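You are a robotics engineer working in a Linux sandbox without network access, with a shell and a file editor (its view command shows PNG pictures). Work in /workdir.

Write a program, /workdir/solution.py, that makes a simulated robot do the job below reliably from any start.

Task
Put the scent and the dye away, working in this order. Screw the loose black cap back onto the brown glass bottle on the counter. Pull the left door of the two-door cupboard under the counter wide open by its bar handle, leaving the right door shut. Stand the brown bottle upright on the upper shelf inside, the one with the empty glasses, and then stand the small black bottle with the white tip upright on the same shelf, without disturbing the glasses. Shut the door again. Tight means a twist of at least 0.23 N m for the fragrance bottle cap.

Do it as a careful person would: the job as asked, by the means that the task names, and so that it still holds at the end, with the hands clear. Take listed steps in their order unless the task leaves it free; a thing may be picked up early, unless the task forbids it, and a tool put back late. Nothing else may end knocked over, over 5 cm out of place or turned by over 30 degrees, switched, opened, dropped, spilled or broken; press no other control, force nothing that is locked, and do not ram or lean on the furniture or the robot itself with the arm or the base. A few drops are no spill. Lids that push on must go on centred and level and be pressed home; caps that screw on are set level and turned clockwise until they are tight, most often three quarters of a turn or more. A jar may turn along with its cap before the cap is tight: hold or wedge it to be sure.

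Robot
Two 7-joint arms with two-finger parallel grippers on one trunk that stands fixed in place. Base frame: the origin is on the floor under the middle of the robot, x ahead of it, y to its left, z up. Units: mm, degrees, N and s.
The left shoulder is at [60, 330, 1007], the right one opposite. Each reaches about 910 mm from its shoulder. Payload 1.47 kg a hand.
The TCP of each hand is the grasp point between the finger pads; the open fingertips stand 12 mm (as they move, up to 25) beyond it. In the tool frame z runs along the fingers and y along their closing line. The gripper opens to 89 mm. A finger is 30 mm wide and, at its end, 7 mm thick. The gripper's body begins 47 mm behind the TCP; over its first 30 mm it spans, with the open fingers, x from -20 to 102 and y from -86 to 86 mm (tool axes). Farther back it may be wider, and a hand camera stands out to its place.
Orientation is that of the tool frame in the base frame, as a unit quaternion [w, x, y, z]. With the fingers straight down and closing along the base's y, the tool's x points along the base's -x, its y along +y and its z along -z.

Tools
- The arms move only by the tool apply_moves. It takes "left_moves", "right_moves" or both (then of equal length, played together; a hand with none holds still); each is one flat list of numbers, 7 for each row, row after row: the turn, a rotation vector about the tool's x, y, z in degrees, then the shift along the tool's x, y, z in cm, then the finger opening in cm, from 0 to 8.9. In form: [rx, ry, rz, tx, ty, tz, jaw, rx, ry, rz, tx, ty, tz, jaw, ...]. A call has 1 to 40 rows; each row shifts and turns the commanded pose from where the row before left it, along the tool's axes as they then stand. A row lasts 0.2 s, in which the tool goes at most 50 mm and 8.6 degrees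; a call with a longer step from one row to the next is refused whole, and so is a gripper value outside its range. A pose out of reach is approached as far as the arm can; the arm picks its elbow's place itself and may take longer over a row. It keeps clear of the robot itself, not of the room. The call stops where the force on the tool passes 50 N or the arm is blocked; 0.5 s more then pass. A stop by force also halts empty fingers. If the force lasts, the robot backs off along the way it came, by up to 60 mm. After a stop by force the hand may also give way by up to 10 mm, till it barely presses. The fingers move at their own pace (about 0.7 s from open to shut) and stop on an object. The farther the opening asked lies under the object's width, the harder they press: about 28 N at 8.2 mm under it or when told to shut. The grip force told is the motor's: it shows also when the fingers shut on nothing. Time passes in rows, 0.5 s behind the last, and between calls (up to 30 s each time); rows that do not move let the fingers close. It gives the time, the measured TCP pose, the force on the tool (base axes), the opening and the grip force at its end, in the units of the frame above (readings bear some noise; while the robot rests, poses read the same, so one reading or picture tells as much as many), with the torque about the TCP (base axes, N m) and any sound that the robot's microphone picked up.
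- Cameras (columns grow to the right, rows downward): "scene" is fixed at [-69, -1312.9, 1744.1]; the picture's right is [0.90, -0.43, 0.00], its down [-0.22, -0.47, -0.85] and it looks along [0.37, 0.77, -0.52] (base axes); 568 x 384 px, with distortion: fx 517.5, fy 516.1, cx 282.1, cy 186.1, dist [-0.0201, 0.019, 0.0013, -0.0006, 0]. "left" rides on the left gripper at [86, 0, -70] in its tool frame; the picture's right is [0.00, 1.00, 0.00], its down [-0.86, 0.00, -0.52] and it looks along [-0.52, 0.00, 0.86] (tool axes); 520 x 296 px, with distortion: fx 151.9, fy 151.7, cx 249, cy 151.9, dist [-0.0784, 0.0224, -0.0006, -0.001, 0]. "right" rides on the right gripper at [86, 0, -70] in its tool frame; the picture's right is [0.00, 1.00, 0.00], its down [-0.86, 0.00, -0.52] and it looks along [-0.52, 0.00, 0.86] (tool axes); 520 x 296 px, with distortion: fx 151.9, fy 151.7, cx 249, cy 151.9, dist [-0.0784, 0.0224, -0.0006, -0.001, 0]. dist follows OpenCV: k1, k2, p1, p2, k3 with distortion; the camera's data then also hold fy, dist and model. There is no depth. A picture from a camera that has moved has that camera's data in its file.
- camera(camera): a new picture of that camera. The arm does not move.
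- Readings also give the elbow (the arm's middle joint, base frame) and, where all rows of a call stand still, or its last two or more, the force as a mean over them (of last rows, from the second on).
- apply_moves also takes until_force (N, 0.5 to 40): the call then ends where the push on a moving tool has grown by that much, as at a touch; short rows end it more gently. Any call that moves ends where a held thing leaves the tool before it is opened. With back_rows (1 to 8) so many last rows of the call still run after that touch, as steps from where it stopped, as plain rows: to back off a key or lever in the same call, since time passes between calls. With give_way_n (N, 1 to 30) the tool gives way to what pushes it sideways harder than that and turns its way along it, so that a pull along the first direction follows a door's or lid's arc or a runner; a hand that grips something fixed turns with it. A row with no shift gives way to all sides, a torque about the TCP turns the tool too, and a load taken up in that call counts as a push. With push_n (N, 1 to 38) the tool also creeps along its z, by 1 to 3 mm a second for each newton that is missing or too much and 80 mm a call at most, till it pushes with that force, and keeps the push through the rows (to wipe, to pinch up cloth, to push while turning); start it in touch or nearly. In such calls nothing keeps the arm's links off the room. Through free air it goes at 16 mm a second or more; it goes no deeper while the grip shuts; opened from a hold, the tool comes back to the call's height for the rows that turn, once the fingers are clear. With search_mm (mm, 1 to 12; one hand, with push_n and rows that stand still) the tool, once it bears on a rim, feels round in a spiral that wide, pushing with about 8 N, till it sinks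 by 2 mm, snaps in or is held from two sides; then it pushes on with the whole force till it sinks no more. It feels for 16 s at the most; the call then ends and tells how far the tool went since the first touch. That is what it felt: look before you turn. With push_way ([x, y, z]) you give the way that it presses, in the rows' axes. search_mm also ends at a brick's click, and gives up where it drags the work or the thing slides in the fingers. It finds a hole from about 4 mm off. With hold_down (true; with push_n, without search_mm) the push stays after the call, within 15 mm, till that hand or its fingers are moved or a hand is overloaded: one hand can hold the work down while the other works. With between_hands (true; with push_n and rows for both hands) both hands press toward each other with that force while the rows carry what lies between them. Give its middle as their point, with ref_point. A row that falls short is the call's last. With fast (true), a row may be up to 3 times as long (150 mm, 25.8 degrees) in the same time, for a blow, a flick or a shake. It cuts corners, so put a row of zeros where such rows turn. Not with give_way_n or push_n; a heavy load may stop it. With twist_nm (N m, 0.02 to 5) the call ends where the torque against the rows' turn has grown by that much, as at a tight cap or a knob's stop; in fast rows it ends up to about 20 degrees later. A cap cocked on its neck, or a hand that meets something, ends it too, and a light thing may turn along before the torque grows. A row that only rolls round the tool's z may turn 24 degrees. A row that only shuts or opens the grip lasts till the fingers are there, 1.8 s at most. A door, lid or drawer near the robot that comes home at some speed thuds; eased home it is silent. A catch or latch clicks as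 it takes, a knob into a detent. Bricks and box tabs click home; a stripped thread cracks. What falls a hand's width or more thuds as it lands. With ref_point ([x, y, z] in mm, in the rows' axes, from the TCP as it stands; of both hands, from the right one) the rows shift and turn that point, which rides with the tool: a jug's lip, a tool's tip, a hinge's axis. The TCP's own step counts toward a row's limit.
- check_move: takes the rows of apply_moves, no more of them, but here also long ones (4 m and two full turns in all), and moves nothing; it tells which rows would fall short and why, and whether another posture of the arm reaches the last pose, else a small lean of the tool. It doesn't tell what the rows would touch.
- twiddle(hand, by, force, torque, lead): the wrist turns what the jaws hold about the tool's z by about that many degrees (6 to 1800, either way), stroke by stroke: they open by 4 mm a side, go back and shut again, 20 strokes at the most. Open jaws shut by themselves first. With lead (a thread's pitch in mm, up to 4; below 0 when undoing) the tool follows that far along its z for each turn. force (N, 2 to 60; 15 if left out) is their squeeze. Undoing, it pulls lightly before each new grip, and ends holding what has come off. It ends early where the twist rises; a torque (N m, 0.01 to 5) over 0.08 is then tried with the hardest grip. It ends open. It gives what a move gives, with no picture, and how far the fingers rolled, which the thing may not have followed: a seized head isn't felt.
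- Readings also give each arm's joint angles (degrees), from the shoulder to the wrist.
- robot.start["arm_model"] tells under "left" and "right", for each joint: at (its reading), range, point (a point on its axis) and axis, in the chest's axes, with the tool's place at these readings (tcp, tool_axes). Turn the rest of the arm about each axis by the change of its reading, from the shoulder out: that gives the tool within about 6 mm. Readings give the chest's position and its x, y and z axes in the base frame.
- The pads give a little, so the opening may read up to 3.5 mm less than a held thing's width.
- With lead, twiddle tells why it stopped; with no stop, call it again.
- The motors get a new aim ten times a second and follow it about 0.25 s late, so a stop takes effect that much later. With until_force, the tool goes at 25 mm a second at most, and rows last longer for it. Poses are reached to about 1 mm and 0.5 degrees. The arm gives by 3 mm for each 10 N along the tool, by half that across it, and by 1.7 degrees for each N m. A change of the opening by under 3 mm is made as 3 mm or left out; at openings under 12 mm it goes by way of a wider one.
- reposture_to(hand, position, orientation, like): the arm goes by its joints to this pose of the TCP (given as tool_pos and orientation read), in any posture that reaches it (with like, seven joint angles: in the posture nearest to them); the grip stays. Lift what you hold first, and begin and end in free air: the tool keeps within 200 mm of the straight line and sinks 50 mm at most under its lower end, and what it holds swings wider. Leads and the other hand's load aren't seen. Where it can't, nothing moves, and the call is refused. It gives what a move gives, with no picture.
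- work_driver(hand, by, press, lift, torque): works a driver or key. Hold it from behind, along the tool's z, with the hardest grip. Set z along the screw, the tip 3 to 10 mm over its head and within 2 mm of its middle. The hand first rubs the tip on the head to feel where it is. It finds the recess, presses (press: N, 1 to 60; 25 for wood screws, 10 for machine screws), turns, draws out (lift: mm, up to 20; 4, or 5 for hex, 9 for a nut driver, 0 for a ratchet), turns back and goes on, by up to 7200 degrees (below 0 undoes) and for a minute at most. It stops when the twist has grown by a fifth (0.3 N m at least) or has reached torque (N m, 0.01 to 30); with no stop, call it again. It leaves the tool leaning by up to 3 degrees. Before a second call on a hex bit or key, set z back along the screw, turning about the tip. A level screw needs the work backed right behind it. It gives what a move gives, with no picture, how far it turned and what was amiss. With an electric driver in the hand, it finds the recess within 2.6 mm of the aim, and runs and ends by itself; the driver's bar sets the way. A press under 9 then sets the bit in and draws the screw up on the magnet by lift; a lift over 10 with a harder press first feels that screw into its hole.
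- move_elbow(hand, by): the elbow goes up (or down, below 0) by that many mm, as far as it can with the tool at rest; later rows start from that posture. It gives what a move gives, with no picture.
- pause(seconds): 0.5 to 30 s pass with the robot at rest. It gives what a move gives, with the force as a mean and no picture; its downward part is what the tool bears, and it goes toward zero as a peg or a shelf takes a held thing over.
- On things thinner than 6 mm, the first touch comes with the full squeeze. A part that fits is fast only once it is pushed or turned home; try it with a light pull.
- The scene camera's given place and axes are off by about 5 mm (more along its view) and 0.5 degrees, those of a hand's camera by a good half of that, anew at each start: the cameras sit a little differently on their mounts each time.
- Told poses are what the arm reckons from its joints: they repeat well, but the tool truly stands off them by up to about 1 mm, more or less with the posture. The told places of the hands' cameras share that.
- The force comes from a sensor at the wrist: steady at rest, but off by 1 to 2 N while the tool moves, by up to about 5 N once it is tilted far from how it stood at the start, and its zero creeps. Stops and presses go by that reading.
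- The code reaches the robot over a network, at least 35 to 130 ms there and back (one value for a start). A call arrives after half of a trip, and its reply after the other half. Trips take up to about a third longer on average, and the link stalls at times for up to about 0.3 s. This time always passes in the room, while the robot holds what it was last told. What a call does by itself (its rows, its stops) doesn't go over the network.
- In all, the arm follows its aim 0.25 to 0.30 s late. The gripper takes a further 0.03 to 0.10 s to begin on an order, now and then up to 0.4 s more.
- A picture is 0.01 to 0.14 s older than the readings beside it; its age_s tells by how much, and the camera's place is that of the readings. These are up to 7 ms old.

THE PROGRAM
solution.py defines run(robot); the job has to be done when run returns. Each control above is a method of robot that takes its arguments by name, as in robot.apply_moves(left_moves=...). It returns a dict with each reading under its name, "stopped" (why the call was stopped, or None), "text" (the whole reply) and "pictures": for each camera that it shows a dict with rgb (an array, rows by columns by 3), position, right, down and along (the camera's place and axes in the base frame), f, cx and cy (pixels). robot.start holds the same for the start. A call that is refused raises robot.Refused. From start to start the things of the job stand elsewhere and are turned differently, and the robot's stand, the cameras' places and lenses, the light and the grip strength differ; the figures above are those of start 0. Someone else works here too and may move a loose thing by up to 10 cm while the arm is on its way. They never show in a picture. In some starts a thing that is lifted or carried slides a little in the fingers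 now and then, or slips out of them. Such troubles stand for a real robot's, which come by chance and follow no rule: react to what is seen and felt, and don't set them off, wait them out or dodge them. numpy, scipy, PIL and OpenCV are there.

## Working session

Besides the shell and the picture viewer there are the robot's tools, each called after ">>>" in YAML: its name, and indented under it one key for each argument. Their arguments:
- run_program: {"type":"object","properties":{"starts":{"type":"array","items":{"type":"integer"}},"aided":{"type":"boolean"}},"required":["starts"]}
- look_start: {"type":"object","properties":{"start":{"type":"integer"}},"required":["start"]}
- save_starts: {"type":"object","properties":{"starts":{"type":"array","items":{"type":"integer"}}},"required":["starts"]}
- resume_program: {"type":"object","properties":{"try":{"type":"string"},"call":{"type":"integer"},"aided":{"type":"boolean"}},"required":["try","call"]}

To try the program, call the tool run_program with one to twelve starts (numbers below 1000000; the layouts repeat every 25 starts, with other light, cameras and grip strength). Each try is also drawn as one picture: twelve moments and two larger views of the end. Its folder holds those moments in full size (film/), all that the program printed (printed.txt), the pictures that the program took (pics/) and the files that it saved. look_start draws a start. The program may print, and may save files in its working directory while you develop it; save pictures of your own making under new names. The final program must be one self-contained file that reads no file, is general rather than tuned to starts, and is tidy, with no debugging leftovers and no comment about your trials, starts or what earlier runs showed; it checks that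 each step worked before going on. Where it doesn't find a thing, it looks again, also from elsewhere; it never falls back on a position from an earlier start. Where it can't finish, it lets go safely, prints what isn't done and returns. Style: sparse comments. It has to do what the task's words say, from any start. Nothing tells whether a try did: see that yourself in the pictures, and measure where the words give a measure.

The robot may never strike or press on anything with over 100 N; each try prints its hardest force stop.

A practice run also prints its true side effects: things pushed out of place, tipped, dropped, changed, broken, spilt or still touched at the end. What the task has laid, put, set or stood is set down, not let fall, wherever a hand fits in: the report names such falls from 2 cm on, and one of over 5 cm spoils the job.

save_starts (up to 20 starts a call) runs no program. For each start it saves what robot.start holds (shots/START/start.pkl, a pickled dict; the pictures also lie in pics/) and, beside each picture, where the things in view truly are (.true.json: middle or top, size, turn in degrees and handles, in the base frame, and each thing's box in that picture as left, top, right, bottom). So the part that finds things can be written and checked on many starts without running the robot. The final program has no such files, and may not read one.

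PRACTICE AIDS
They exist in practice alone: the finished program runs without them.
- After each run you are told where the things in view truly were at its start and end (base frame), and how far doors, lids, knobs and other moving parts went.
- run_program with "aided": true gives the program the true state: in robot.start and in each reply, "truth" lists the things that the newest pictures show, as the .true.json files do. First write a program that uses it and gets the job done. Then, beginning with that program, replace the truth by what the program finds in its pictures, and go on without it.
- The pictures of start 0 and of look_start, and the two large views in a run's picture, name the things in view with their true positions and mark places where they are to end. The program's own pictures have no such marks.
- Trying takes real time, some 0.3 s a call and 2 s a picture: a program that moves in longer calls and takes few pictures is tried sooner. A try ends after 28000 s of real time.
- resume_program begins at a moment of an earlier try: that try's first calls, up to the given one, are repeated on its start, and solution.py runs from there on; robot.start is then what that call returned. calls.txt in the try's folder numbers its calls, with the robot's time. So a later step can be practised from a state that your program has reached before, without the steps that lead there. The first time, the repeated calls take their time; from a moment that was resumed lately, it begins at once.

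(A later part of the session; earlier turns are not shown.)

```bash
cd /workdir; sed -n 1,300p dev/src/e_work.py
```

```text
OTHER = {'left': 'right', 'right': 'left'}
JAW = {'bottle': 76., 'dye': 58., 'cap': 48.}
SAFE_LEAN = {'bottle': 17., 'dye': 11., 'cap': 30.}
BAR_JAW, DOOR_PLAY = 42., 2.
OVERLOOK = np.array([60., 0., -170.])  # the TCP from a point in the middle of the hand camera's picture
SIDE_PITCHES = (12, 20, 28, 36, 44)
Plan = namedtuple('Plan', 'cost hand tag path joints lead spaces travel')


class NoWay(Trouble):
    """No clear way was found for the arm."""


class Missing(Trouble):
    """A thing was not found."""


def raised(pose, by):
    return pose[0] + by * UP, pose[1]


def backed(pose, by):
    return pose[0] - by * pose[1][:, 2], pose[1]


def chain(poses, counts):
    """The poses with so many steps from each to the next."""
    return poses[:1] + [pose for a, b, n in zip(poses, poses[1:], counts) for pose in between(a, b, n)]


def grasp(name, foot, yaw, pitch):
    R = aim(yaw, pitch)
    if name == 'cap':
        return foot + 3.5 * UP + 15 * R[2, 0] * (UP + rot_z(yaw)[:, 0]) - 24.5 * R[:, 2], R
    return foot + (SIZE[name][1] - 38 if pitch > 60 else .4 * SIZE[name][1]) * UP, R


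def held(name, pitch):
    """A thing as the load of a hand that has grasped it at this pitch."""
    p, R = grasp(name, np.zeros(3), 0, pitch)
    return Load(name, -R.T @ p, R.T @ UP)


def farthest(pitch):
    """How far from its shoulder a hand works on the counter at this pitch."""
    return 910 - 2.6 * pitch


def way_in(pose):
    """From above down to a grasp on the counter, in six poses."""
    before = backed(pose, 80)
    return chain([raised(before, max(HOVER - before[0][2], 0)), before, pose], (3, 2))


class Workplace:
    """What is known of the room, and the ways of looking, reaching, taking and setting down in it."""

    def __init__(self, robot):
        self.body = Body(robot)
        self.cupboard, self.door, self.clutter = None, 0., []
        self.things, self.load = {}, dict.fromkeys(HANDS)
        self.loose, self.left_at, self.handled = ['bottle', 'dye', 'cap'], {}, None
        self.views, self.setbacks, self.trouble = [], 0, None

    def view(self, camera, pictures=None):
        pictures = pictures or self.body.robot.camera(camera=camera)['pictures']
        balls = []
        for hand in HANDS:
            p, R = self.body.pose(hand)
            space = Space(self.body.arms[hand], self.body.width(hand), [], load=self.load[hand])
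            own = np.vstack([space.hand, [(0, y, -64, 24) for y in range(-40, 41, 10)]])
            balls += [space.balls(self.body.joints(hand))[:space.first_palm], np.c_[p + own[:, :3] @ R.T, own[:, 3]]]
        return View(pictures[camera], np.vstack(balls))

    def standing(self):
        carried = [load.name for load in self.load.values() if load]
        return [name for name in self.loose if name not in carried]

    def survey(self, pictures=None):
        """Find the counter and what stands on it with all cameras, from other places too where need be."""
        views = [self.view(camera, pictures) for camera in ('scene', *HANDS)]
        for hand, ahead in ((None, 0), ('right', 420), ('left', 420), ('right', 600), ('left', 600)):
            if hand and self.cupboard:
                self.attempt(self.hover, hand, ahead)
            elif hand:
                self.body.rows(hand, [[0, 0, 15 if ahead < 500 else -15, 0, 0, 0]] * 2)
            if hand:
                views += [self.view(hand), self.view('scene')]
            self.cupboard = self.cupboard or find_cupboard(views)
            if self.cupboard:
                things = find_things(views, self.cupboard, self.standing())
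                self.things.update(things)
                if len(things) == len(self.standing()):
                    break
        if not self.cupboard:
            raise Trouble('the counter was not found')
        if not self.views:
            self.views, self.clutter = views, find_clutter(views, self.cupboard, things)
        for name in set(self.standing()) - set(things):
            self.things.pop(name, None)

    def where(self, name):
        if name not in self.things:
            raise Missing(f'the {name} was not found')
        return self.things[name]

    def look(self, hand, wanted, again=True):
        """Update the things from a hand's camera; tells whether all still stand about where they were thought."""
        view, still = self.view(hand), True
        if view.at[2] > HOVER and not self.door:
            self.views.append(view)
        for name, fits in view.sightings(self.standing(), self.cupboard, self.things).items():
            old, ends = self.things.get(name), np.array([25 * CIRCLE, 25 * CIRCLE + SIZE[name][1] * UP])
            fits = [foot for fit, foot in fits if fit > CHANCE_FIT[name] + .12 and np.linalg.norm(foot - view.at) < 520
                    and (old is None or np.linalg.norm(foot - old) < 135)
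                    and (name == wanted or view.shows(foot + ends))]
            if name == wanted == 'cap' and not fits:  # in a glare it looks light, but its outline shows
                off, share = view.find_upright(name, old, (14, 14, 1))
                fits = [old + off * (1, 1, 0)] if share > CHANCE_FIT[name] + .1 else []
            if fits:
                foot, clear = fits[0], True
                if name != 'cap' and (name == wanted or view.tells_apart(foot, old)):
                    play = 14 if name == wanted else 26
                    off, share = view.find_upright(self.shape(name), foot, (play, play, 1))
                    clear = share > CLEAR_OUTLINE
                    foot = foot + off * (1, 1, 0) * clear
                moved = view.tells_apart(foot, old) and (clear or name == wanted)
                if moved or name == wanted:
                    self.things[name] = foot
                still &= not moved
            elif name == wanted and again:
                pose = self.body.pose(hand)
                self.go(hand, [raised(backed(pose, 50), 20)])
                still &= self.look(hand, wanted, False)
                self.go(hand, [pose])
                break
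            elif name == wanted:
                raise Trouble(f'the {name} is not where it was')
        return still

    def space(self, hand, jaw, touch=(), load=None, door=None, roof=False, other=None):
        """The room as this arm meets it; its fingers may touch the things named."""
        blocks = self.cupboard.blocks() + self.clutter
        for angle in {self.door, max(self.door - DOOR_PLAY, 0)} if door is None else [door]:
            blocks += self.cupboard.door_blocks(angle, touch)
        for name, foot in self.things.items():
            if not (load and load.name == name):
                margin = 0 if name in touch else 5
                blocks += [post(foot, radius + margin, height, name in touch) for radius, height in BULK[name]]
        if roof:
            blocks.append(self.cupboard.box(TOP_U, TOP_V, (TOP, TOP + 100)))
        if other is None:
            other = self.balls(OTHER[hand])
        return Space(self.body.arms[hand], jaw, blocks, other, load)

    def balls(self, hand):
        space = Space(self.body.arms[hand], self.body.width(hand), [], load=self.load[hand])
        return space.balls(self.body.joints(hand))

    def plans(self, hand, candidates, spaces, travel):
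        """Ranked plans for candidates of the form (extra cost, tag, tool path)."""
        if not candidates:
            return []
        extra, tags, paths = zip(*candidates)
        return [Plan(cost, hand, tags[i], paths[i], joints, lead, spaces, travel)
                for cost, i, joints, lead in options(spaces, paths, extra, self.body.joints(hand), travel)]

    def approach(self, plans, purpose):
        """Bring the hand to the beginning of the best plan that has a clear way to it."""
        plans = sorted(plans, key=lambda plan: plan.cost + RNG.normal(0, .25 * self.setbacks))
        for plan in plans[:2] + [plan for plan in plans[2:] if plan.lead][:6] + plans[2:40:10]:
            if not runs_clear(plan, plan.joints[0]):
                continue
            if plan.lead:
                if not rehearse(plan.travel, self.body.joints(plan.hand), plan.lead):
                    continue
                if self.lead_in(plan) and self.arrived(plan):
                    return plan
            for _ in range(3):
                way = route(plan.travel, self.body.joints(plan.hand), plan.joints[0])
                if way is None:
                    break
                if self.body.follow(plan.hand, way, plan.travel):
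                    self.go(plan.hand, plan.path[:1], 45)
                    if self.arrived(plan):
                        return plan
        raise NoWay(f'no way was found {purpose}')

    def lead_in(self, plan):
        """Run along the plan's lead piece by piece, as long as the rest is clear from the arm's true posture."""
        poses = thinned([self.body.pose(plan.hand)] + plan.lead)
        for piece in np.array_split(range(len(poses)), (len(poses) + 6) // 7):
            if piece[0] and not rehearse(plan.travel, self.body.joints(plan.hand), poses[piece[0]:]):
                return False
            self.go(plan.hand, poses[piece[0]:piece[-1] + 1], 45)
        return True

    def arrived(self, plan):
        """Whether the plan can be run from the arm's true posture."""
        return self.body.reached(plan.hand, plan.path[0][0]) and runs_clear(plan, self.body.joints(plan.hand))

    def go(self, hand, poses, step=30., **how):
        if self.body.move(hand, poses, step, **how):
            raise Trouble(f"the {hand} hand was stopped ({self.body.now['stopped']})")

    def reach_in(self, hand, poses):
        """Bring the open fingers round a thing."""
        idle = self.body.force(hand)
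        self.go(hand, poses, 22)
        if np.linalg.norm(self.body.force(hand) - idle) > 10:
            raise Trouble(f'the {hand} hand met something')

    def attempt(self, action, *arguments):
        try:
            action(*arguments)
            return True
        except (Trouble, ValueError, LookupError, cv2.error) as trouble:
            print(f'Trouble: {trouble}.')
            self.trouble = trouble
            return False

    def hover(self, hand, ahead):
        """Hold the hand high, so far from its shoulder toward the counter."""
        shoulder, space = self.body.arms[hand].shoulder, self.space(hand, 89, roof=True)
        to = rot_z(bearing(self.cupboard.at(100, -280, 0) - shoulder))[:, 0]
        candidates = [(0, None, [(shoulder + ahead * to + 170 * UP, aim(bearing(to), pitch, roll))])
                      for pitch in (60, 75) for roll in (0, 150, 180, 210)]
        self.body.jaw[hand] = 89.
        self.approach(self.plans(hand, candidates, [space], space), 'to look over the counter')

    def park(self, hand):
        """Put an idle hand out of the other's way."""
        shoulder = self.body.arms[hand].shoulder
        spot = shoulder + (250, np.sign(shoulder[1]) * 40, 240)
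        if np.linalg.norm(self.body.pose(hand)[0] - spot) > 110:
            space = self.space(hand, self.body.jaw[hand], roof=True)
            candidates = [(abs(shift) / 200, None, [(spot + (0, shift, 0), aim(yaw, pitch, roll))])
                          for shift in (-70, 0, 70) for yaw in (-40, 0, 40)
                          for pitch in (50, 70, 90) for roll in range(0, 360, 90)]
            self.approach(self.plans(hand, candidates, [space], space), f'to park the {hand} hand')

    def grasp_plans(self, hand, name, pitches, extra):
        """Plans to grasp a thing from all sides, tagged with their pitch; extra gives the cost of a pitch."""
        foot = self.where(name)
        toward = bearing(foot - self.body.arms[hand].shoulder)
        candidates = [(extra(pitch), pitch, way_in(grasp(name, foot, toward + turn, pitch)))
                      for pitch in pitches for turn in (range(-180, 180, 10) if pitch == 90 else range(-80, 81, 10))]
        spaces = [self.space(hand, JAW[name])] * 4 + [self.space(hand, JAW[name], [name])] * 2
        return self.plans(hand, candidates, spaces, self.space(hand, JAW[name], roof=True))

    def close_in(self, name, planner):
        """Go down to a thing by the best of the planner's plans, looking on the way; gives that plan."""
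        for _ in range(6):
            foot, plans = self.where(name), planner()
            for hand in {plan.hand for plan in plans}:
                self.body.jaw[hand] = JAW[name]
            plan = self.approach(plans, f'to the {name}')
            if not self.look(plan.hand, name):
                continue
            if plan.path[5][1][2, 2] > -.8:
                self.go(plan.hand, [(p + self.things[name] - foot, R) for p, R in plan.path[3:4]])
                if not self.look(plan.hand, name):
                    self.go(plan.hand, plan.path[:1])
                    continue
            plan = plan._replace(path=[(p + self.things[name] - foot, R) for p, R in plan.path])
            self.reach_in(plan.hand, plan.path[5:6])
            return plan
        raise Trouble(f'the {name} kept moving')

    def shut_on(self, hand, name):
        self.handled, width = name, self.body.grip(hand, 0)
        if not -5 < width - 2 * SIZE[name][0] < 3:
            raise Trouble(f'the {name} was not gripped (opening {width} mm)')

    def shape(self, name):
        return 'open bottle' if name == 'bottle' and 'cap' in self.loose else name

    def lift(self, hand, name):
        """Take the gripped thing as the hand's load, raise it a little and see that it has come along."""
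        p, R = self.body.pose(hand)
        load = Load(name, R.T @ (self.things[name] - p) * (1, 0, 1), R.T @ UP)
        if name != 'cap':
            off, share = self.view(hand).find_upright(self.shape(name), p + R @ load.foot, (7, 7, 7))
            if share < CLEAR_OUTLINE:
                raise Trouble(f'the {name} sits badly in the fingers')
            load.seen_off = R.T @ off
        self.load[hand] = load
        del self.things[name]
        self.go(hand, [raised((p, R), CARRY)], 12)
        self.inspect(hand)
        if np.linalg.norm(load.foot - load.gripped[0]) > 12 or load.lean(R) > 9:
            raise Trouble(f'the {name} slid in the fingers')

    def holds(self, hand):
        return self.load[hand] is not None and self.body.width(hand) > 18

    def still_held(self, hand):
        if not self.holds(hand):
```

```bash
cd /workdir; sed -n 301,600p dev/src/e_work.py
```

```text
            raise Trouble(f'the {self.load[hand].name} slipped out of the fingers')

    def inspect(self, hand):
        """Look how the load sits in the fingers; tells whether that is still about as thought."""
        load, (p, R) = self.load[hand], self.body.pose(hand)
        self.still_held(hand)
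        if load.seen_off is None:
            return True

        def poses(slips):
            feet, ups = load.slid(slips)
            return p + (feet + load.seen_off) @ R.T, ups @ R.T

        limits = (-2, -14, -1, -2), (48, 34, 1, 2)
        slips, share = self.view(hand).fit_outline(self.shape(load.name), poses, *limits, 1500)
        foot, up = load.slid(slips)
        if share < CLEAR_OUTLINE or np.linalg.norm(foot - load.foot) < 5 and up @ load.up > np.cos(np.radians(3.5)):
            return True
        load.foot, load.up = foot, up
        return False

    def take(self, name, planner):
        hand = self.close_in(name, planner).hand
        self.shut_on(hand, name)
        self.lift(hand, name)
        return hand

    def setting_plans(self, hand, load, R, spots, turns, shelf=False):
        """Plans to set a load, now held at R, down at one of the spots (extra cost, foot), turned by one of turns."""
        candidates, R = [], load.levelled(R)
        for extra, foot in spots:
            for turn in turns:
                down = foot - rot_z(turn) @ R @ load.foot, rot_z(turn) @ R
                ahead = rot_z(bearing(down[1][:, 2]))[:, 0]
                for front in (80, 140) * shelf:
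                    depth = (self.cupboard.local(foot)[0] + front) / (ahead @ rot_z(self.cupboard.yaw)[:, 0])
                    entry = down[0] + 40 * UP - min(depth, 290) * ahead, down[1]
                    stops = [entry, raised(down, 30), down, backed(down, 70), raised(entry, 20)]
                    candidates.append((extra, foot, chain(stops, (5, 1, 2, 4))))
                if not shelf:
                    candidates.append((extra, foot, [raised(down, CARRY)] + way_in(down)[::-1]))
        loaded, free = self.space(hand, 2 * SIZE[load.name][0], load=load), self.space(hand, JAW[load.name])
        return self.plans(hand, candidates, [loaded] * (6 if shelf else 1) + [free] * (7 if shelf else 6), loaded)

    def set_down(self, hand, planner):
        """Carry the hand's load to its place, lower it till it stands, let go, draw back and see it stand."""
        load = self.load[hand]
        for _ in range(4):
            plan = self.approach(planner(), f'to set the {load.name} down')
            if self.inspect(hand):
                break
        else:
            raise Trouble(f'the {load.name} keeps sliding')
        down = int(np.argmin([p[2] for p, _ in plan.path]))
        if down > 1:
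            self.go(hand, [plan.path[down - 1]], 35)
        foot = self.stand_up(hand, plan.tag[2])
        self.body.grip(hand, JAW[load.name])
        self.load[hand], self.things[load.name] = None, foot
        stands = load.name == 'cap'
        for pose in (backed(self.body.pose(hand), 70), plan.path[-1]):
            self.go(hand, [pose])
            stands = stands or self.view(hand).find_upright(self.shape(load.name), foot, (10, 10, 5))[1] > SURE_OUTLINE
        if not stands:
            self.left_at[load.name] = self.things.pop(load.name)
            raise Trouble(f'the {load.name} is not seen standing')

    def stand_up(self, hand, ground):
        """Lower the load till it touches the ground, righting it where it has tilted; gives its foot."""
        load = self.load[hand]
        for tries_left in (3, 2, 1, 0):
            p, R = self.body.pose(hand)
            touched = self.body.shift(hand, (ground - 20 - (p + R @ load.foot)[2]) * UP, 4, until_force=4.)
            self.inspect(hand)
            p, R = self.body.pose(hand)
            foot = np.r_[(p + R @ load.foot)[:2], ground]
            if not touched or (p + R @ load.foot)[2] > ground + 30:
                raise Trouble(f'the {load.name} found no ground')
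            if load.lean(R) < 5.5 or not tries_left:
                break
            ways = [[raised((p, R), 8), (foot + 14 * UP - M @ load.foot, M), (foot - M @ load.foot, M)]
                    for M in (load.levelled(R, share) for share in (1, .6, .3))]
            ways = [way for way in ways if rehearse(self.space(hand, JAW[load.name]), self.body.joints(hand), way)]
            if not ways:
                break
            self.go(hand, ways[0][:2], 15)
        if load.lean(R) > SAFE_LEAN[load.name]:
            raise Trouble(f'the {load.name} leans too far to stand')
        return foot

    def spots(self, name, merit, also=()):
        """The best free places on the counter as (cost, foot); merit gives the cost of places for the purpose."""
        grid = self.cupboard.at(np.arange(TOP_U[0] + 45, 200, 15.)[:, None], np.arange(-690, 200, 20.), TOP)
        feet = np.vstack([*grid, *also])
        cost = merit(feet) + self.crowding(name, feet)
        best = []
        for i in np.argsort(cost):
            if len(best) < 8 and all(np.linalg.norm(feet[i] - foot) > 35 for _, foot in best):
                best.append((cost[i], feet[i]))
        return best

    def crowding(self, name, feet):
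        others = [post(foot, *SIZE[other]) for other, foot in self.things.items() if other != name]
        room = distance_to(feet + 5 * UP, others + self.clutter + [self.cupboard.box((588, 600), TOP_V, (0, 2000))])
        return 3 * ramp(room, 135, 60) + 20 * (room < 50) + ramp(self.cupboard.local(feet)[:, 0] - TOP_U[0], 65, 15)

    def reach_of(self, hand, feet):
        return np.linalg.norm((feet - self.body.arms[hand].shoulder)[..., :2], axis=-1)

    def least_reach(self, feet):
        return np.min([self.reach_of(hand, feet) for hand in HANDS], 0)

    def put_on_counter(self, hand, merit, also=(), turns=range(-60, 61, 10)):
        load, R = self.load[hand], self.body.pose(hand)[1]
        spots = self.spots(load.name, merit, also)
        self.set_down(hand, lambda: self.setting_plans(hand, load, R, spots, turns))

    def put_down(self, hand):
        """Put the load on the counter, right below if there is room."""
        p, R = self.body.pose(hand)
        below = np.r_[(p + R @ self.load[hand].foot)[:2], TOP]
        limit = farthest(np.degrees(np.arctan2(-R[2, 2], np.hypot(*R[:2, 2]))))

        def merit(feet):
            way = np.linalg.norm(feet - below, axis=-1)
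            return way / 200 + (way > 1) * (4 + 6 * ramp(self.reach_of(hand, feet), limit - 70, limit))

        self.put_on_counter(hand, merit, [below] if self.cupboard.bears(below, 24) else [])

    def fetch(self, name, merit):
        """Bring a thing to a better place on the counter, with whichever hand can."""
        old = self.where(name)

        def elsewhere(feet):
            return merit(feet) + 2 * (np.linalg.norm(feet - old, axis=-1) < 25)

        spot = self.spots(name, elsewhere)[0][1]
        hands = [hand for hand in HANDS if max(self.reach_of(hand, np.array([spot, old]))) < 890]
        pitches = (90, 76, 62) if name == 'cap' else (*SIDE_PITCHES, 90)

        def fitting(hand):
            far = self.reach_of(hand, spot)
            return lambda pitch: 5 * (far > farthest(pitch)) + (name == 'cap') * (90 - pitch) / 50

        def planner():
            return [plan for hand in hands for plan in self.grasp_plans(hand, name, pitches, fitting(hand))]

        self.put_on_counter(self.take(name, planner), elsewhere)

    def make_room(self):
        """Move one of the things that stand close together to a free place."""
        for name in (name for name in ('dye', 'bottle', 'cap') if name in self.standing() and name in self.things):
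            foot = self.things[name]

            def merit(feet):
                return np.linalg.norm(feet - foot, axis=-1) / 400 + 6 * ramp(self.least_reach(feet), 640, 720)

            if any(0 < np.linalg.norm(other - foot) < 125 for other in self.things.values()):
                if self.attempt(self.fetch, name, merit):
                    break
                self.clear_hands()

    def by_either_hand(self, place, name, planner):
        """Approach by the plans of the nearer hand, or else of the other."""
        for hand in sorted(HANDS, key=lambda hand: self.reach_of(hand, place)):
            self.park(OTHER[hand])
            plans = planner(hand)
            if plans:
                self.body.jaw[hand] = JAW[name]
                return self.approach(plans, f'to the {name}')
        raise NoWay(f'no way was found to the {name}')

    def overlook(self, name, place, pitches):
        """A view of the place from a hand at one of the pitches, the first if it can."""
        def planner(hand):
            space = self.space(hand, JAW[name], roof=True)
            axes = [(.75 * rank, aim(yaw, pitch)) for rank, pitch in enumerate(pitches) for yaw in range(0, 360, 15)]
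            return self.plans(hand, [(extra, None, [(np.r_[place[:2], TOP] + R @ OVERLOOK, R)]) for extra, R in axes],
                              [space], space)

        return self.view(self.by_either_hand(place, name, planner).hand)

    def see_lie(self, name, place):
        """Look down on a thing that may have fallen near the place; gives its middle and up direction, or None."""
        for _ in range(3):
            view = self.overlook(name, place, (59, 45, 30))
            lie = view.find_lie(name, self.shape(name), place, self.cupboard, self.things)
            if lie is None or np.linalg.norm((lie[0] - place)[:2]) < 30:
                break
            place = lie[0]
        if lie and name == 'cap' and lie[1][2]:
            foot = np.r_[lie[0][:2], TOP]
            return lie[0], -UP if self.overlook(name, foot, (82, 34)).shows_hollow(foot) else UP
        return lie

    def tipping_plans(self, hand, name, middle, up):
        """Plans to grip a fallen thing for a quarter turn about the closing line; the tag is the side that comes up."""
        if name != 'cap':
            middle, offset = middle - 8 * up, (0, 0, SIZE[name][0] * 1.5 - 38)
            grips = [(abs(pitch - 114) / 15, bearing(up), pitch) for pitch in range(84, 135, 10)]
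        elif up[2]:
            offset, grips = (4.5, 0, -22), [(0, yaw, 100) for yaw in range(0, 360, 15)]
        else:
            offset, grips = (9, 0, -18), [(turn / 30, bearing(up) + turn, 100) for turn in (0, 180)]
        candidates = [(extra, rot_z(yaw)[:, 0], way_in((middle + aim(yaw, pitch) @ offset, aim(yaw, pitch))))
                      for extra, yaw, pitch in grips]
        return self.plans(hand, candidates, [self.space(hand, JAW[name])] * 6, self.space(hand, JAW[name], roof=True))

    def tip(self, name, middle, up):
        """Give a fallen thing a quarter turn and set it down where the hand has room; gives its new up direction."""
        plan = self.by_either_hand(middle, name, lambda hand: self.tipping_plans(hand, name, middle, up))
        hand, rising = plan.hand, plan.tag
        self.reach_in(hand, plan.path[3::2])
        self.shut_on(hand, name)
        p, R = self.body.pose(hand)
        foot = middle - rising * (SIZE[name][0] if up[2] else SIZE[name][1] / 2)
        self.load[hand] = Load(name, R.T @ (foot - p) * (1, 0, 1), R.T @ rising)
        self.go(hand, [raised((p, R), CARRY + 20 * (name != 'cap'))], 12)

        def merit(feet):
            inward = self.cupboard.local(feet)[:, 0] - TOP_U[0]
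            way = np.linalg.norm(feet - middle, axis=-1)
            return np.abs(self.reach_of(hand, feet) - 590) / 80 + 4 * (inward > 65) + way / 600

        self.put_on_counter(hand, merit, turns=range(-180, 180, 15))
        return self.body.pose(hand)[1] @ R.T @ up

    def right(self, name):
        """Find a thing that may have fallen, and turn it till it stands upright."""
        places = [place for place in (self.things.pop(name, None), self.left_at[name]) if place is not None]
        expected = places[0]
        for _ in range(7):
            middle, up = next(filter(None, (self.see_lie(name, place) for place in places)), (None, None))
            if middle is None:
                raise Missing(f'the {name} was not found')
            self.left_at[name] = middle
            if up[2] > 0:
                self.things[name] = np.r_[middle[:2], TOP]
                return
            if name == 'cap' and self.least_reach(middle) > 660:
                self.things[name] = np.r_[middle[:2], TOP]
                self.fetch(name, lambda feet: np.abs(self.least_reach(feet) - 590) / 80)
            else:
                alike = name == 'cap' and not up[2]  # the ends of a lying cap look alike from above
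                expected = self.tip(name, middle, -up if alike and up @ expected < 0 else up)
            places = [self.things.pop(name)]
        raise Trouble(f'the {name} could not be stood up')
```

```bash
cd /workdir; sed -n 1,290p dev/src/f_job.py
```

```text
# Above the bottle's foot: the cap's lower edge on the rim and in the neck, and the TCP that grips the cap.
RIM, SEATED, CAP_GRIP = 100., 90., 115.
TWIST, STROKE, THREAD = .33, 70., 310.
DOOR_DOUBT, TRIES = 6., 7
# Ways to work the door: the tool's turn off the door's normal, the share of the door's turn that it follows,
# its roll, its first and last pitch, and where it touches.
Pull = namedtuple('Pull', 'skew follow roll first last z share')
Push = namedtuple('Push', 'skew follow roll first last v')


def rolled(pose, by):
    return pose[0], pose[1] @ rot_z(by)


def eased(first, last, count):
    return first + (last - first) * (1 - np.cos(np.linspace(0, np.pi, count))) / 2


class Job(Workplace):
    """The steps of the task; each raises Trouble where it cannot be sure that it worked."""

    def __init__(self, robot):
        super().__init__(robot)
        self.screwer, self.centred, self.doubtful = None, False, set()

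    def centring_plans(self, hand, name):
        """Plans to grip a thing from above twice, the second time crosswise."""
        candidates = []
        for yaw in range(0, 360, 15):
            for turn in (-90, 90):
                pose = grasp(name, self.where(name), yaw, 90)
                last = rolled(pose, turn)
                way_out = chain([pose, last, raised(last, HOVER - pose[0][2])], (6, 2))
                candidates.append((0, turn, way_in(pose) + way_out[1:]))
        spaces = [self.space(hand, JAW[name])] * 4 + [self.space(hand, JAW[name], [name])] * 10
        return self.plans(hand, candidates, spaces, self.space(hand, JAW[name], roof=True))

    def centre(self, hand, name):
        """Push a thing onto the tool's axis with two crosswise grips, which tells its place exactly; ends gripping."""
        plan = self.close_in(name, lambda: self.centring_plans(hand, name))
        self.shut_on(hand, name)
        first = self.body.pose(hand)
        self.body.grip(hand, JAW[name])
        self.roll(hand, plan.tag)
        self.shut_on(hand, name)
        second = self.body.pose(hand)
        across = np.array([first[1][:2, 1], second[1][:2, 1]])
        self.things[name] = np.r_[np.linalg.solve(across, (across * [first[0][:2], second[0][:2]]).sum(1)), TOP]

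    def roll(self, hand, by, pace=22., **feel):
        count = int(abs(by) / pace) + 1
        stopped = self.body.rows(hand, [[0, 0, by / count, 0, 0, 0]] * count, **feel)
        if stopped and not feel:
            raise Trouble(f'the {hand} hand was stopped ({stopped})')
        return stopped

    def let_go(self, hand, jaw, height):
        self.body.grip(hand, jaw)
        p, R = self.body.pose(hand)
        self.go(hand, [(np.r_[p[:2], height], R)])

    def arrange(self):
        """Bring bottle and cap to where the screwing hand can work on them from above."""
        hand = self.screwer
        helper, bottle, cap = OTHER[hand], self.where('bottle'), self.where('cap')

        def for_bottle(feet):
            near, far = self.reach_of(hand, feet), self.reach_of(helper, feet)
            return (6 * ramp(near, 630, 680) + 3 * ramp(near, 480, 380) + 2.5 * ramp(far, 800, 870) + far / 1000
                    + np.linalg.norm(feet - bottle, axis=-1) / 800)

        def for_cap(feet):
            return 6 * ramp(self.reach_of(hand, feet), 615, 680) + np.linalg.norm(feet - cap, axis=-1) / 400

        self.park(helper)
        gain = for_bottle(bottle) + self.crowding('bottle', bottle[None])[0] - self.spots('bottle', for_bottle)[0][0]
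        if gain > 1.5 or not self.cupboard.bears(bottle, 30) or not self.centring_plans(hand, 'bottle'):
            self.fetch('bottle', for_bottle)
        self.park(helper)
        if not self.centring_plans(hand, 'cap'):
            self.fetch('cap', for_cap)
        self.park(helper)

    def centre_bottle(self):
        self.centre(self.screwer, 'bottle')
        self.let_go(self.screwer, JAW['bottle'], HOVER + 10)
        self.centred = True

    def see_unmoved(self):
        foot = self.where('bottle')
        if not self.look(self.screwer, 'bottle'):
            raise Trouble('things have been moved')
        self.things['bottle'] = foot

    def threading_plans(self, hand, load):
        """Plans to bring the cap over the neck, wind the wrist back (by the tag) and turn the cap in."""
        foot, R = self.where('bottle'), self.body.pose(hand)[1]

        def on_neck(yaw, height):
            return foot + height * UP - aim(yaw, 90) @ load.foot, aim(yaw, 90)

        candidates = []
        for turn in range(-180, 180, 20):
            for back in np.linspace(0, THREAD, 11):
                yaw = bearing(R[:, 0]) + turn
                rolls = np.r_[np.linspace(0, back, 10), np.linspace(back, back - THREAD, 11)[1:]]
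                path = [on_neck(yaw, RIM + 30)] + [on_neck(yaw + roll, SEATED) for roll in rolls]
                candidates.append((abs(turn) / 90, back, path))
        return self.plans(hand, candidates, [self.space(hand, JAW['cap'], ['bottle'])] * 21,
                          self.space(hand, JAW['cap'], load=load))

    def take_cap(self):
        hand = self.screwer = min(HANDS, key=lambda hand: self.reach_of(hand, self.where('cap')))
        self.arrange()
        self.centre_bottle()
        foot = self.things['bottle']
        self.centre(hand, 'cap')
        if self.things['bottle'] is not foot:
            raise Trouble('the bottle has been moved')
        pose, cap = self.body.pose(hand), self.things['cap']
        self.lift(hand, 'cap')
        self.load[hand].foot = pose[1].T @ (cap - pose[0])
        self.go(hand, [raised(pose, RIM + 30)])

    def start_cap(self):
        """Set the cap level on the neck and turn it in as far as the loose bottle stays put."""
        if 'cap' not in self.loose:
            return
        lost = self.screwer and 'cap' not in self.things  # then it may lie on the neck
        if lost:
            self.centre_bottle()
            self.body.jaw[self.screwer] = JAW['cap']
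        else:
            self.take_cap()
        hand = self.screwer
        load = self.load[hand] or held('cap', 90)
        plan = self.approach(self.threading_plans(hand, load), 'to the neck')
        self.see_unmoved()
        base = raised(plan.path[1], -SEATED)
        self.go(hand, [raised(base, RIM + 14)], 15)
        self.body.rest()
        idle = self.body.force(hand), self.body.torque(hand)
        if lost:
            self.go(hand, [raised(base, SEATED + 2)], 15)
            self.shut_on(hand, 'cap')
            self.load[hand] = load
            self.go(hand, [raised(base, SEATED + 7)])
            self.body.rest()
        self.seat(hand, *base, idle)
        self.load[hand] = None
        self.loose.remove('cap')
        self.things['bottle'] = np.r_[self.body.pose(hand)[0][:2], TOP]
        self.let_go(hand, JAW['cap'], plan.path[1][0][2])
        self.roll(hand, -plan.tag)
        self.shut_on(hand, 'cap')
        self.roll(hand, THREAD, 14, push_n=9.)
        self.things['bottle'] = np.r_[self.body.pose(hand)[0][:2], TOP]
        self.let_go(hand, JAW['cap'], HOVER + 10)

    def seat(self, hand, base, R, idle):
        """Lower the cap till a light pull finds it in the neck. On the rim, the torque tells where the neck is."""
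        def lower():
            self.still_held(hand)
            bears_bottle = idle[0][2] - self.body.force(hand)[2] > .7
            height = self.body.pose(hand)[0][2] - base[2]
            touched = self.body.shift(hand, (SEATED - 14 - height) * UP, 2.2, until_force=3.)
            self.still_held(hand)
            return touched, bears_bottle

        places = base[:2] + np.mgrid[-4:4:.1, -4:4:.1].reshape(2, -1).T
        doubt = np.linalg.norm(places - base[:2], axis=1) / .7
        for _ in range(16):
            touched, bears_bottle = lower()
            if not touched:
                break
            if bears_bottle:
                return
            self.body.rows(hand, [[0, 0, 0, 0, 0, 3]] + [[0] * 6] * 4)
            push, turn = self.body.force(hand)[2] - idle[0][2], self.body.torque(hand) - idle[1]
            if push > 1.5:
                off = self.body.pose(hand)[0][:2] - places
                apart = np.linalg.norm(off, axis=1, keepdims=True)
                side = np.array([turn[1], -turn[0]]) * 100 / push
                doubt += np.minimum(((off / (apart + .1) - side) ** 2).sum(1), 3) + 2 * ramp(apart[:, 0], .55, .25)
                chance = np.exp(doubt.min() - doubt)
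                step = chance @ places / chance.sum() - self.body.pose(hand)[0][:2]
                self.body.rows(hand, [[0, 0, 0, 0, 0, -6], [0] * 6, [0, 0, 0, *(np.r_[step, 0] @ R)]] + [[0] * 6] * 4)
        self.go(hand, [(base + (RIM + 14) * UP, R)])
        self.body.rest()
        if not all(lower()):
            self.go(hand, [(base + (RIM + 30) * UP, R)])
            raise Trouble('the cap did not sink onto the neck')

    def holding_plans(self, hand, foot, other, grips):
        """Plans to hold the bottle at foot from the side, under the other hand."""
        candidates = []
        for yaw, pitch, height in grips:
            pose = foot + height * UP, aim(yaw, pitch)
            stops = [raised(backed(pose, 170), 110), backed(pose, 110), pose]
            candidates.append((0, (yaw, pitch, height), chain(stops, (3, 3))))
        spaces = [self.space(hand, JAW['bottle'], ['bottle'], other=other)] * 7
        return self.plans(hand, candidates, spaces, self.space(hand, JAW['bottle'], roof=True, other=other))

    def meeting(self, foot, load=None):
        """A grip for the helping hand on the bottle at foot, and plans for the screwing hand's strokes beside it."""
        hand, helper = self.screwer, OTHER[self.screwer]
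        arm, top = self.body.arms[hand], foot + CAP_GRIP * UP
        bare = Space(arm, 0, [])
        over = arm.solve(self.body.joints(hand), top, self.body.pose(hand)[1], 10)[0]
        toward = bearing(foot - self.body.arms[helper].shoulder)
        grips = [(toward + turn, pitch, height)
                 for turn in range(-70, 71, 10) for pitch in (3, 8, 13, 18) for height in (32, 42)]
        tried = set()
        for hold in self.holding_plans(helper, foot, bare.balls(over)[:bare.first_palm], grips):
            if hold.tag not in tried and len(tried) < 8:
                tried.add(hold.tag)
                other = Space(self.body.arms[helper], JAW['bottle'], []).balls(hold.joints[-1])
                candidates = [(0, None, [(top + 50 * UP * (not load), aim(yaw, 90))] +
                               [(top, aim(yaw - turn, 90)) for turn in np.linspace(0, STROKE, 6)])
                              for yaw in hold.tag[0] + STROKE / 2 + np.arange(-30, 31, 15)]
                strokes = self.plans(hand, candidates, [self.space(hand, 38, ['bottle'], other=other)] * 7,
                                     self.space(hand, JAW['cap'], load=load))
                if strokes:
                    return hold.tag, strokes
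        return None, []

    def tighten_cap(self):
        """Hold the bottle with the other hand and turn the cap tight; out of that hand's reach, bring it nearer."""
        hand, helper = self.screwer, OTHER[self.screwer]
        if not self.centred:
            self.centre_bottle()
        foot = home = self.where('bottle')
        grip, strokes = self.meeting(foot)
        if grip:
            self.body.jaw[hand] = 38.
            self.down_to_cap(strokes)
        else:
            self.lift_by_cap(hand)
            shoulder = self.body.arms[helper].shoulder
            for distance in (840, 790, 720, 640):
                share = min(distance / self.reach_of(helper, home), 1)
                foot = np.r_[(shoulder + (home - shoulder) * share)[:2], TOP + CARRY]
                grip, strokes = self.meeting(foot, self.load[hand])
                if grip:
                    break
            self.approach(strokes, 'to the other hand')
        self.body.jaw[helper] = JAW['bottle']
        hold = self.approach(self.holding_plans(helper, foot, self.balls(hand), [grip]), 'to hold the bottle')
        self.reach_in(helper, hold.path[3::3])
        self.shut_on(helper, 'bottle')
        try:
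            self.turn_tight(hand)
        finally:
            self.body.grip(helper, JAW['bottle'])
            self.go(helper, hold.path[3::-3])
            if self.load[hand]:
                self.put_down(hand)
            else:
                self.let_go(hand, 38, HOVER + 10)

    def down_to_cap(self, plans):
        plan = self.approach(plans, 'to the cap')
        self.see_unmoved()
        self.reach_in(plan.hand, plan.path[1:2])

    def lift_by_cap(self, hand):
        top = self.where('bottle') + CAP_GRIP * UP
        candidates = [(0, None, [(top + 55 * UP, aim(yaw, 90)), (top, aim(yaw, 90))]) for yaw in range(0, 360, 15)]
        self.body.jaw[hand] = JAW['cap']
        space = self.space(hand, JAW['cap'], ['bottle'])
        self.down_to_cap(self.plans(hand, candidates, [space] * 2, space))
        self.shut_on(hand, 'cap')
        self.lift(hand, 'bottle')

    def turn_tight(self, hand):
        """Turn by strokes till the cap resists, then by small steps till it bears the twist; ends gripping it."""
        self.body.rest()
        idle, start = self.body.torque(hand)[2], self.body.pose(hand)[1]
        for _ in range(12):
            self.shut_on(hand, 'cap')
            stopped = self.roll(hand, STROKE - 24, 5, twist_nm=.18)
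            if stopped or self.body.torque(hand)[2] - idle > .12:
                for _ in range(8):
                    self.body.rows(hand, [[0, 0, 3, 0, 0, 0]] + [[0] * 6] * 3)
                    if self.body.torque(hand)[2] - idle > TWIST:
                        return
            self.body.grip(hand, 38)
            self.roll(hand, np.degrees(turn_between(self.body.pose(hand)[1], start) @ start[:, 2]))
```

```bash
cd /workdir; sed -n 291,600p dev/src/f_job.py
```

```text
        self.shut_on(hand, 'cap')
        raise Trouble('the cap does not get tight')

    def door_axes(self, door, way, pitch):
        return aim(self.cupboard.yaw + way.skew - way.follow * door, pitch, way.roll)

    def bar_pose(self, door, pull, pitch):
        R = self.door_axes(door, pull, pitch)
        return self.cupboard.at(BAR_U, BAR_V, pull.z, door) - 6 * R[:, 2], R

    def pulling_plans(self, hand, end):
        """Plans to pull the door by its bar to the angle end, with a steeper grip from some share of the way on."""
        pulls = [Pull(0, 1, roll, first, last, 819, share) for first in (24, 33, 42) for last in (45, 60, 75, 88)
                 for roll in (0, 180) for share in (.2, .4)]
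        pulls += [Pull(skew, follow, roll, first, last, 765, .4) for skew in range(-45, 46, 15)
                  for follow in (0, .3, .6, 1) for first, last in ((20, 20), (40, 40), (40, 52)) for roll in (0, 180)]
        plans = []
        for share in (.2, .4):
            shares = np.r_[np.linspace(0, share, 4), share, share, np.linspace(share, 1, 7)]
            angles = self.door + (end - self.door) * shares
            candidates = []
            for pull in (pull for pull in pulls if pull.share == share):
                arc = [self.bar_pose(angle, pull, pitch) for angle, pitch in
                       zip(angles, np.interp(range(len(angles)), (3, 6), (pull.first, pull.last)))]
                candidates.append((0, pull, between(backed(arc[0], 165), arc[0], 3) + arc[1:] + [backed(arc[-1], 70)]))
            spaces = [self.space(hand, BAR_JAW, ['bar'], door=angle) for angle in (self.door, self.door, *angles, end)]
            plans += self.plans(hand, candidates, spaces, self.space(hand, BAR_JAW, roof=True))
        return plans

    def door_plans(self, planner, goal, jaw, ease=3.):
        """The plans of a hand that takes the door to the goal angle with ease, or else part of the way; and how far."""
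        bar = self.cupboard.at(BAR_U, BAR_V, 0)
        hands = sorted(HANDS, key=lambda hand: self.reach_of(hand, bar) + 150 * (hand == 'left'))  # it swings left
        for share in (1, .93, .75, .55, .35):
            for hand in hands:
                self.park(OTHER[hand])
                end = self.door + (goal - self.door) * share
                plans = planner(hand, end)
                if any(plan.cost < ease or share < .5 for plan in plans):
                    self.body.jaw[hand] = jaw
                    return plans, end
        raise NoWay('no way was found to move the door')

    def see_handles(self, hand):
        """Place the cupboard exactly by its handles; tells whether they were about where thought."""
        seen = find_handles(self.view(hand), self.cupboard)
        if seen is None:
            raise Trouble('the handles were not seen')
        shift, self.cupboard = np.linalg.norm(seen.hinge - self.cupboard.hinge), seen
        return shift < 12

    def feel_bar(self, hand):
        if not 7 < self.body.width(hand) < 17:
            raise Trouble('the bar is not in the fingers')

    def pull(self, hand, pull, end):
        """Grip the bar, which shows its place exactly, and take it round the hinge."""
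        self.go(hand, [backed(self.bar_pose(self.door, pull, pull.first), 110)])
        for pitch, share in ((pull.first, pull.share), (pull.last, 1))[pull.first == pull.last:]:
            self.go(hand, [self.bar_pose(self.door, pull, pitch)], 22)
            aimed = self.body.pose(hand)
            self.body.grip(hand, 0)
            self.feel_bar(hand)
            self.cupboard.hinge += (self.body.pose(hand)[0] - aimed[0]) @ aimed[1][:, 1] * aimed[1][:, 1] * (1, 1, 0)
            last = self.door + (end - self.door) * share
            free = min(last, self.cupboard.widest(8))
            arc = [self.bar_pose(angle, pull, pitch) for angle in eased(self.door, free, int(12 + 8 * share))]
            try:
                self.go(hand, arc, 45, aimed=aimed)
                if free < last:
                    self.body.move(hand, [self.bar_pose(last, pull, pitch)], 3, until_force=7.)
            finally:
                p, R = self.body.pose(hand)
                self.door = (bearing((BAR_U, BAR_V)) - bearing(self.cupboard.local(p + 6 * R[:, 2])) + 90) % 360 - 90
            self.feel_bar(hand)
            self.body.grip(hand, BAR_JAW)
        self.go(hand, [backed(self.body.pose(hand), 70)])

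    def open_door(self):
        if not self.setbacks:
            self.cupboard = find_cupboard(self.views) or self.cupboard
        elif self.door and not isinstance(self.trouble, NoWay):
            self.shut_door()  # its angle is in doubt
        for _ in range(8):
            goal = min(self.cupboard.widest(-6), 88)
            if self.door > goal - 7:
                return
            plans, end = self.door_plans(self.pulling_plans, goal, BAR_JAW, 3. if goal > 80 else 4.)
            plan = self.approach(plans, 'to the handle')
            if self.door or self.see_handles(plan.hand):
                self.pull(plan.hand, plan.tag, end)
        raise Trouble('the door did not open')

    def push_pose(self, door, push):
        """The pose in which the shut fingers' tips touch the door's face."""
        open_by = ramp(door, 5, 45)
        R = self.door_axes(door, push, push.last + (push.first - push.last) * open_by)
        inward = rot_z(self.cupboard.yaw - door)[:, 0]
        reach = max(inward @ R @ (x, y, tip_reach(0)) for x in (-15, 15) for y in (-7, 7))
        return self.cupboard.at(0, push.v, 790 + 60 * open_by, door) - reach * inward, R

    def pushing_plans(self, hand, end):
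        pushes = [Push(skew, follow, roll, first, last, v) for skew in (-30, 0, 30) for follow in (.4, 1)
                  for roll in (0, 180) for first in (30, 50, 70, 88) for last in (15, 38) for v in (-200, -290)]
        angles = np.r_[self.door + DOOR_DOUBT + 6, np.linspace(self.door, end, 10)]
        candidates = []
        for push in pushes:
            arc = [self.push_pose(angle, push) for angle in angles]
            candidates.append((0, push, arc + [backed(arc[-1], 90)]))
        travel = self.space(hand, 0, roof=True)
        travel.fixed += self.cupboard.door_blocks(self.door + DOOR_DOUBT)
        spaces = [self.space(hand, 0, ['door'], door=angle) for angle in (*angles[1:], end)]
        return self.plans(hand, candidates, [travel] + spaces, travel)

    def shut_door(self):
        """Push the door home with the fingertips, slowly at first and last, till it stands firm in its frame."""
        for _ in range(5):
            plans, end = self.door_plans(self.pushing_plans, 0, 0.)
            plan = self.approach(plans, 'to the door')
            hand, push = plan.hand, plan.tag
            self.body.grip(hand, 0)
            arc = [self.push_pose(angle, push) for angle in eased(self.door + DOOR_DOUBT + 6, max(end, 5), 36)]
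            try:
                self.go(hand, arc)
            finally:
                tips = self.cupboard.local(backed(self.body.pose(hand), -25)[0])
                self.door = np.clip(-90 - bearing(tips), 1, 94)
            home = self.push_pose(0, push)
            firm = not end and self.body.move(hand, [home, self.push_pose(-6, push)], 4, until_force=10.)
            if firm and self.cupboard.local(self.body.pose(hand)[0])[0] > self.cupboard.local(home[0])[0] - 9:
                self.door = 0.
            self.go(hand, [backed(self.body.pose(hand), 90)])
            if not self.door:
                return
        raise Trouble('the door did not shut')

    def shelving_plans(self, hand, load, R):
        def cost(u, v):  # the bottle leaves room for the dye
            return (load.name == 'bottle') * (.6 - abs(v + 215) / 170 + .3 * (u < 110)) + .2 * (u < 90)

        spots = [(cost(u, v), self.cupboard.at(u, v, SHELF)) for v in range(-115, -316, -40) for u in (75, 105, 135)]
        turns = self.cupboard.yaw - bearing(R[:, 2]) + np.arange(-45, 46, 9)
        return self.setting_plans(hand, load, R, spots, turns, True)

    def stowing_grasps(self, name, shelvings):
        """Grasp plans, rated also by how well the thing goes on from there along the shelving plans of their pitch."""
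        rated = []
        hand = next(iter(shelvings.values()))[0].hand
        grasps = self.grasp_plans(hand, name, shelvings, lambda pitch: max(pitch - 24, 0) / 20)
        for pitch, goals in shelvings.items():
            plans = [plan for plan in grasps if plan.tag == pitch]
            if plans:
                paths = [goals[i].path for i in RNG.integers(len(goals), size=3 * len(plans))]
                q = np.repeat([plan.joints[-1] for plan in plans], 3, 0)
                costs = onward_cost(goals[0].spaces, paths, q, goals[0].travel).reshape(-1, 3).min(1)
                entries = np.array([goal.joints[0] for goal in goals])
                apart = .7 * np.linalg.norm((q[::3, None] - entries) * JOINT_WEIGHT, axis=2)
                apart += WINDING * self.body.arms[hand].wound(q[::3], entries)
                costs = np.minimum(costs, (apart + [goal.cost for goal in goals]).min(1))
                rated += [plan._replace(cost=plan.cost + cost) for plan, cost in zip(plans, costs)]
        return rated

    def stow(self, name):
        """Stand a thing on the upper shelf."""
        if name not in self.loose:
            return
        self.where(name)
        shelvings = {}
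        for hand in sorted(HANDS, key=lambda hand: self.reach_of(hand, self.cupboard.at(0, -DOOR_WIDTH, 0))):
            if not shelvings:
                shelver = hand
                self.park(OTHER[hand])
                for pitch in SIDE_PITCHES:
                    plans = self.shelving_plans(hand, held(name, pitch), aim(0, pitch))
                    if plans:
                        shelvings[pitch] = plans
        if not shelvings:
            raise NoWay('no way was found onto the shelf')

        def planner():
            return self.stowing_grasps(name, shelvings)

        if not planner():
            self.fetch(name, lambda feet: np.abs(self.reach_of(shelver, feet) - 680) / 60)
            self.park(OTHER[shelver])
        self.take(name, planner)
        self.set_down(shelver, lambda: self.shelving_plans(shelver, self.load[shelver], self.body.pose(shelver)[1]))
        self.loose.remove(name)

    def withdraw(self, hand):
        """Open an empty hand and draw it back into free air."""
        if self.body.jaw[hand] < 30:
            self.body.grip(hand, min(self.body.width(hand) + 25, 89))
        space, pose = self.space(hand, self.body.jaw[hand], [*self.things, 'bar', 'door']), self.body.pose(hand)
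        if self.space(hand, self.body.jaw[hand], roof=True).gaps(self.body.joints(hand)).min() < 15:
            back, level = backed(pose, 75), pose[1][:, 2] * (1, 1, 0)
            ends = [raised(back, max(HOVER - back[0][2], 20)), (back[0] - 170 * level, back[1]), backed(pose, 120)]
            P, R = stacked([between(back, end, 6) for end in ends])
            room = [space.hand_gap(*way).min() for way in zip(P, R)]
            self.go(hand, [back, ends[np.argmax(room + P[:, -1, 2] / 20)]], 20)

    def clear_hands(self):
        """Put down what the hands hold and draw them back."""
        for hand in sorted(HANDS, key=lambda hand: self.load[hand] is not None):
            for _ in range(3):
                if self.holds(hand):
                    self.attempt(self.put_down, hand)
            if self.holds(hand) and not self.body.shift(hand, -60 * UP, 4, until_force=4.):
                raise Trouble(f'the {self.load[hand].name} could not be put down')
            load, (p, R), self.load[hand] = self.load[hand], self.body.pose(hand), None
            self.withdraw(hand)
            if load:
                self.left_at[load.name] = p + R @ load.foot
                self.see_shelved(hand, load.name)

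    def see_shelved(self, hand, name):
        """Count a thing as put away that left the fingers just over the shelf and stands there."""
        foot = self.left_at[name]
        if foot[2] < SHELF + 50 and self.cupboard.local(foot)[0] > 50:
            foot = np.r_[foot[:2], SHELF]
            off, share = self.view(hand).find_upright(name, foot, (30, 30, 3))
            if share > SURE_OUTLINE:
                self.things[name] = foot + off
                self.loose.remove(name)

    def recover(self):
        self.centred = False
        stuck = isinstance(self.trouble, NoWay)
        if not stuck:
            self.doubtful.add(self.handled)
        self.clear_hands()
        self.left_at.update(self.things)
        self.survey()
        if stuck:
            self.make_room()
        for name in self.standing():
            if name in self.left_at and (name in self.doubtful or name not in self.things):
                self.right(name)
                self.doubtful.discard(name)


def run(robot):
    job = Job(robot)
    steps = [('finding the things', lambda: job.survey(robot.start['pictures'])),
             ('setting the cap on', job.start_cap), ('tightening the cap', job.tighten_cap),
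             ('opening the door', job.open_door), ('shelving the brown bottle', lambda: job.stow('bottle')),
             ('shelving the dye', lambda: job.stow('dye')), ('shutting the door', job.shut_door)]
    for number, (_, step) in enumerate(steps):
        for job.setbacks in range(TRIES):
            if job.attempt(step):
                break
            if job.setbacks == TRIES - 1 or not job.cupboard:
                if job.cupboard:
                    job.attempt(job.clear_hands)
                print('Not done: ' + ', '.join(name for name, _ in steps[number:]) + '.')
                return
            for _ in range(4):
                if job.attempt(job.recover) or isinstance(job.trouble, Missing):
                    break
    print('Done.')
```

```bash
cd /workdir; cat /tmp/mockA.txt /tmp/mockB.txt | cut -c1-220; grep -n "sink" runs/058_start407/printed.txt runs/058_start407/log.txt | head; wc -l runs/058_start407/log.txt
```

```text
runs/058_start407/printed.txt:1:Trouble: the cap did not sink onto the neck.
runs/058_start407/log.txt:111:Trouble: the cap did not sink onto the neck.
340 runs/058_start407/log.txt
```

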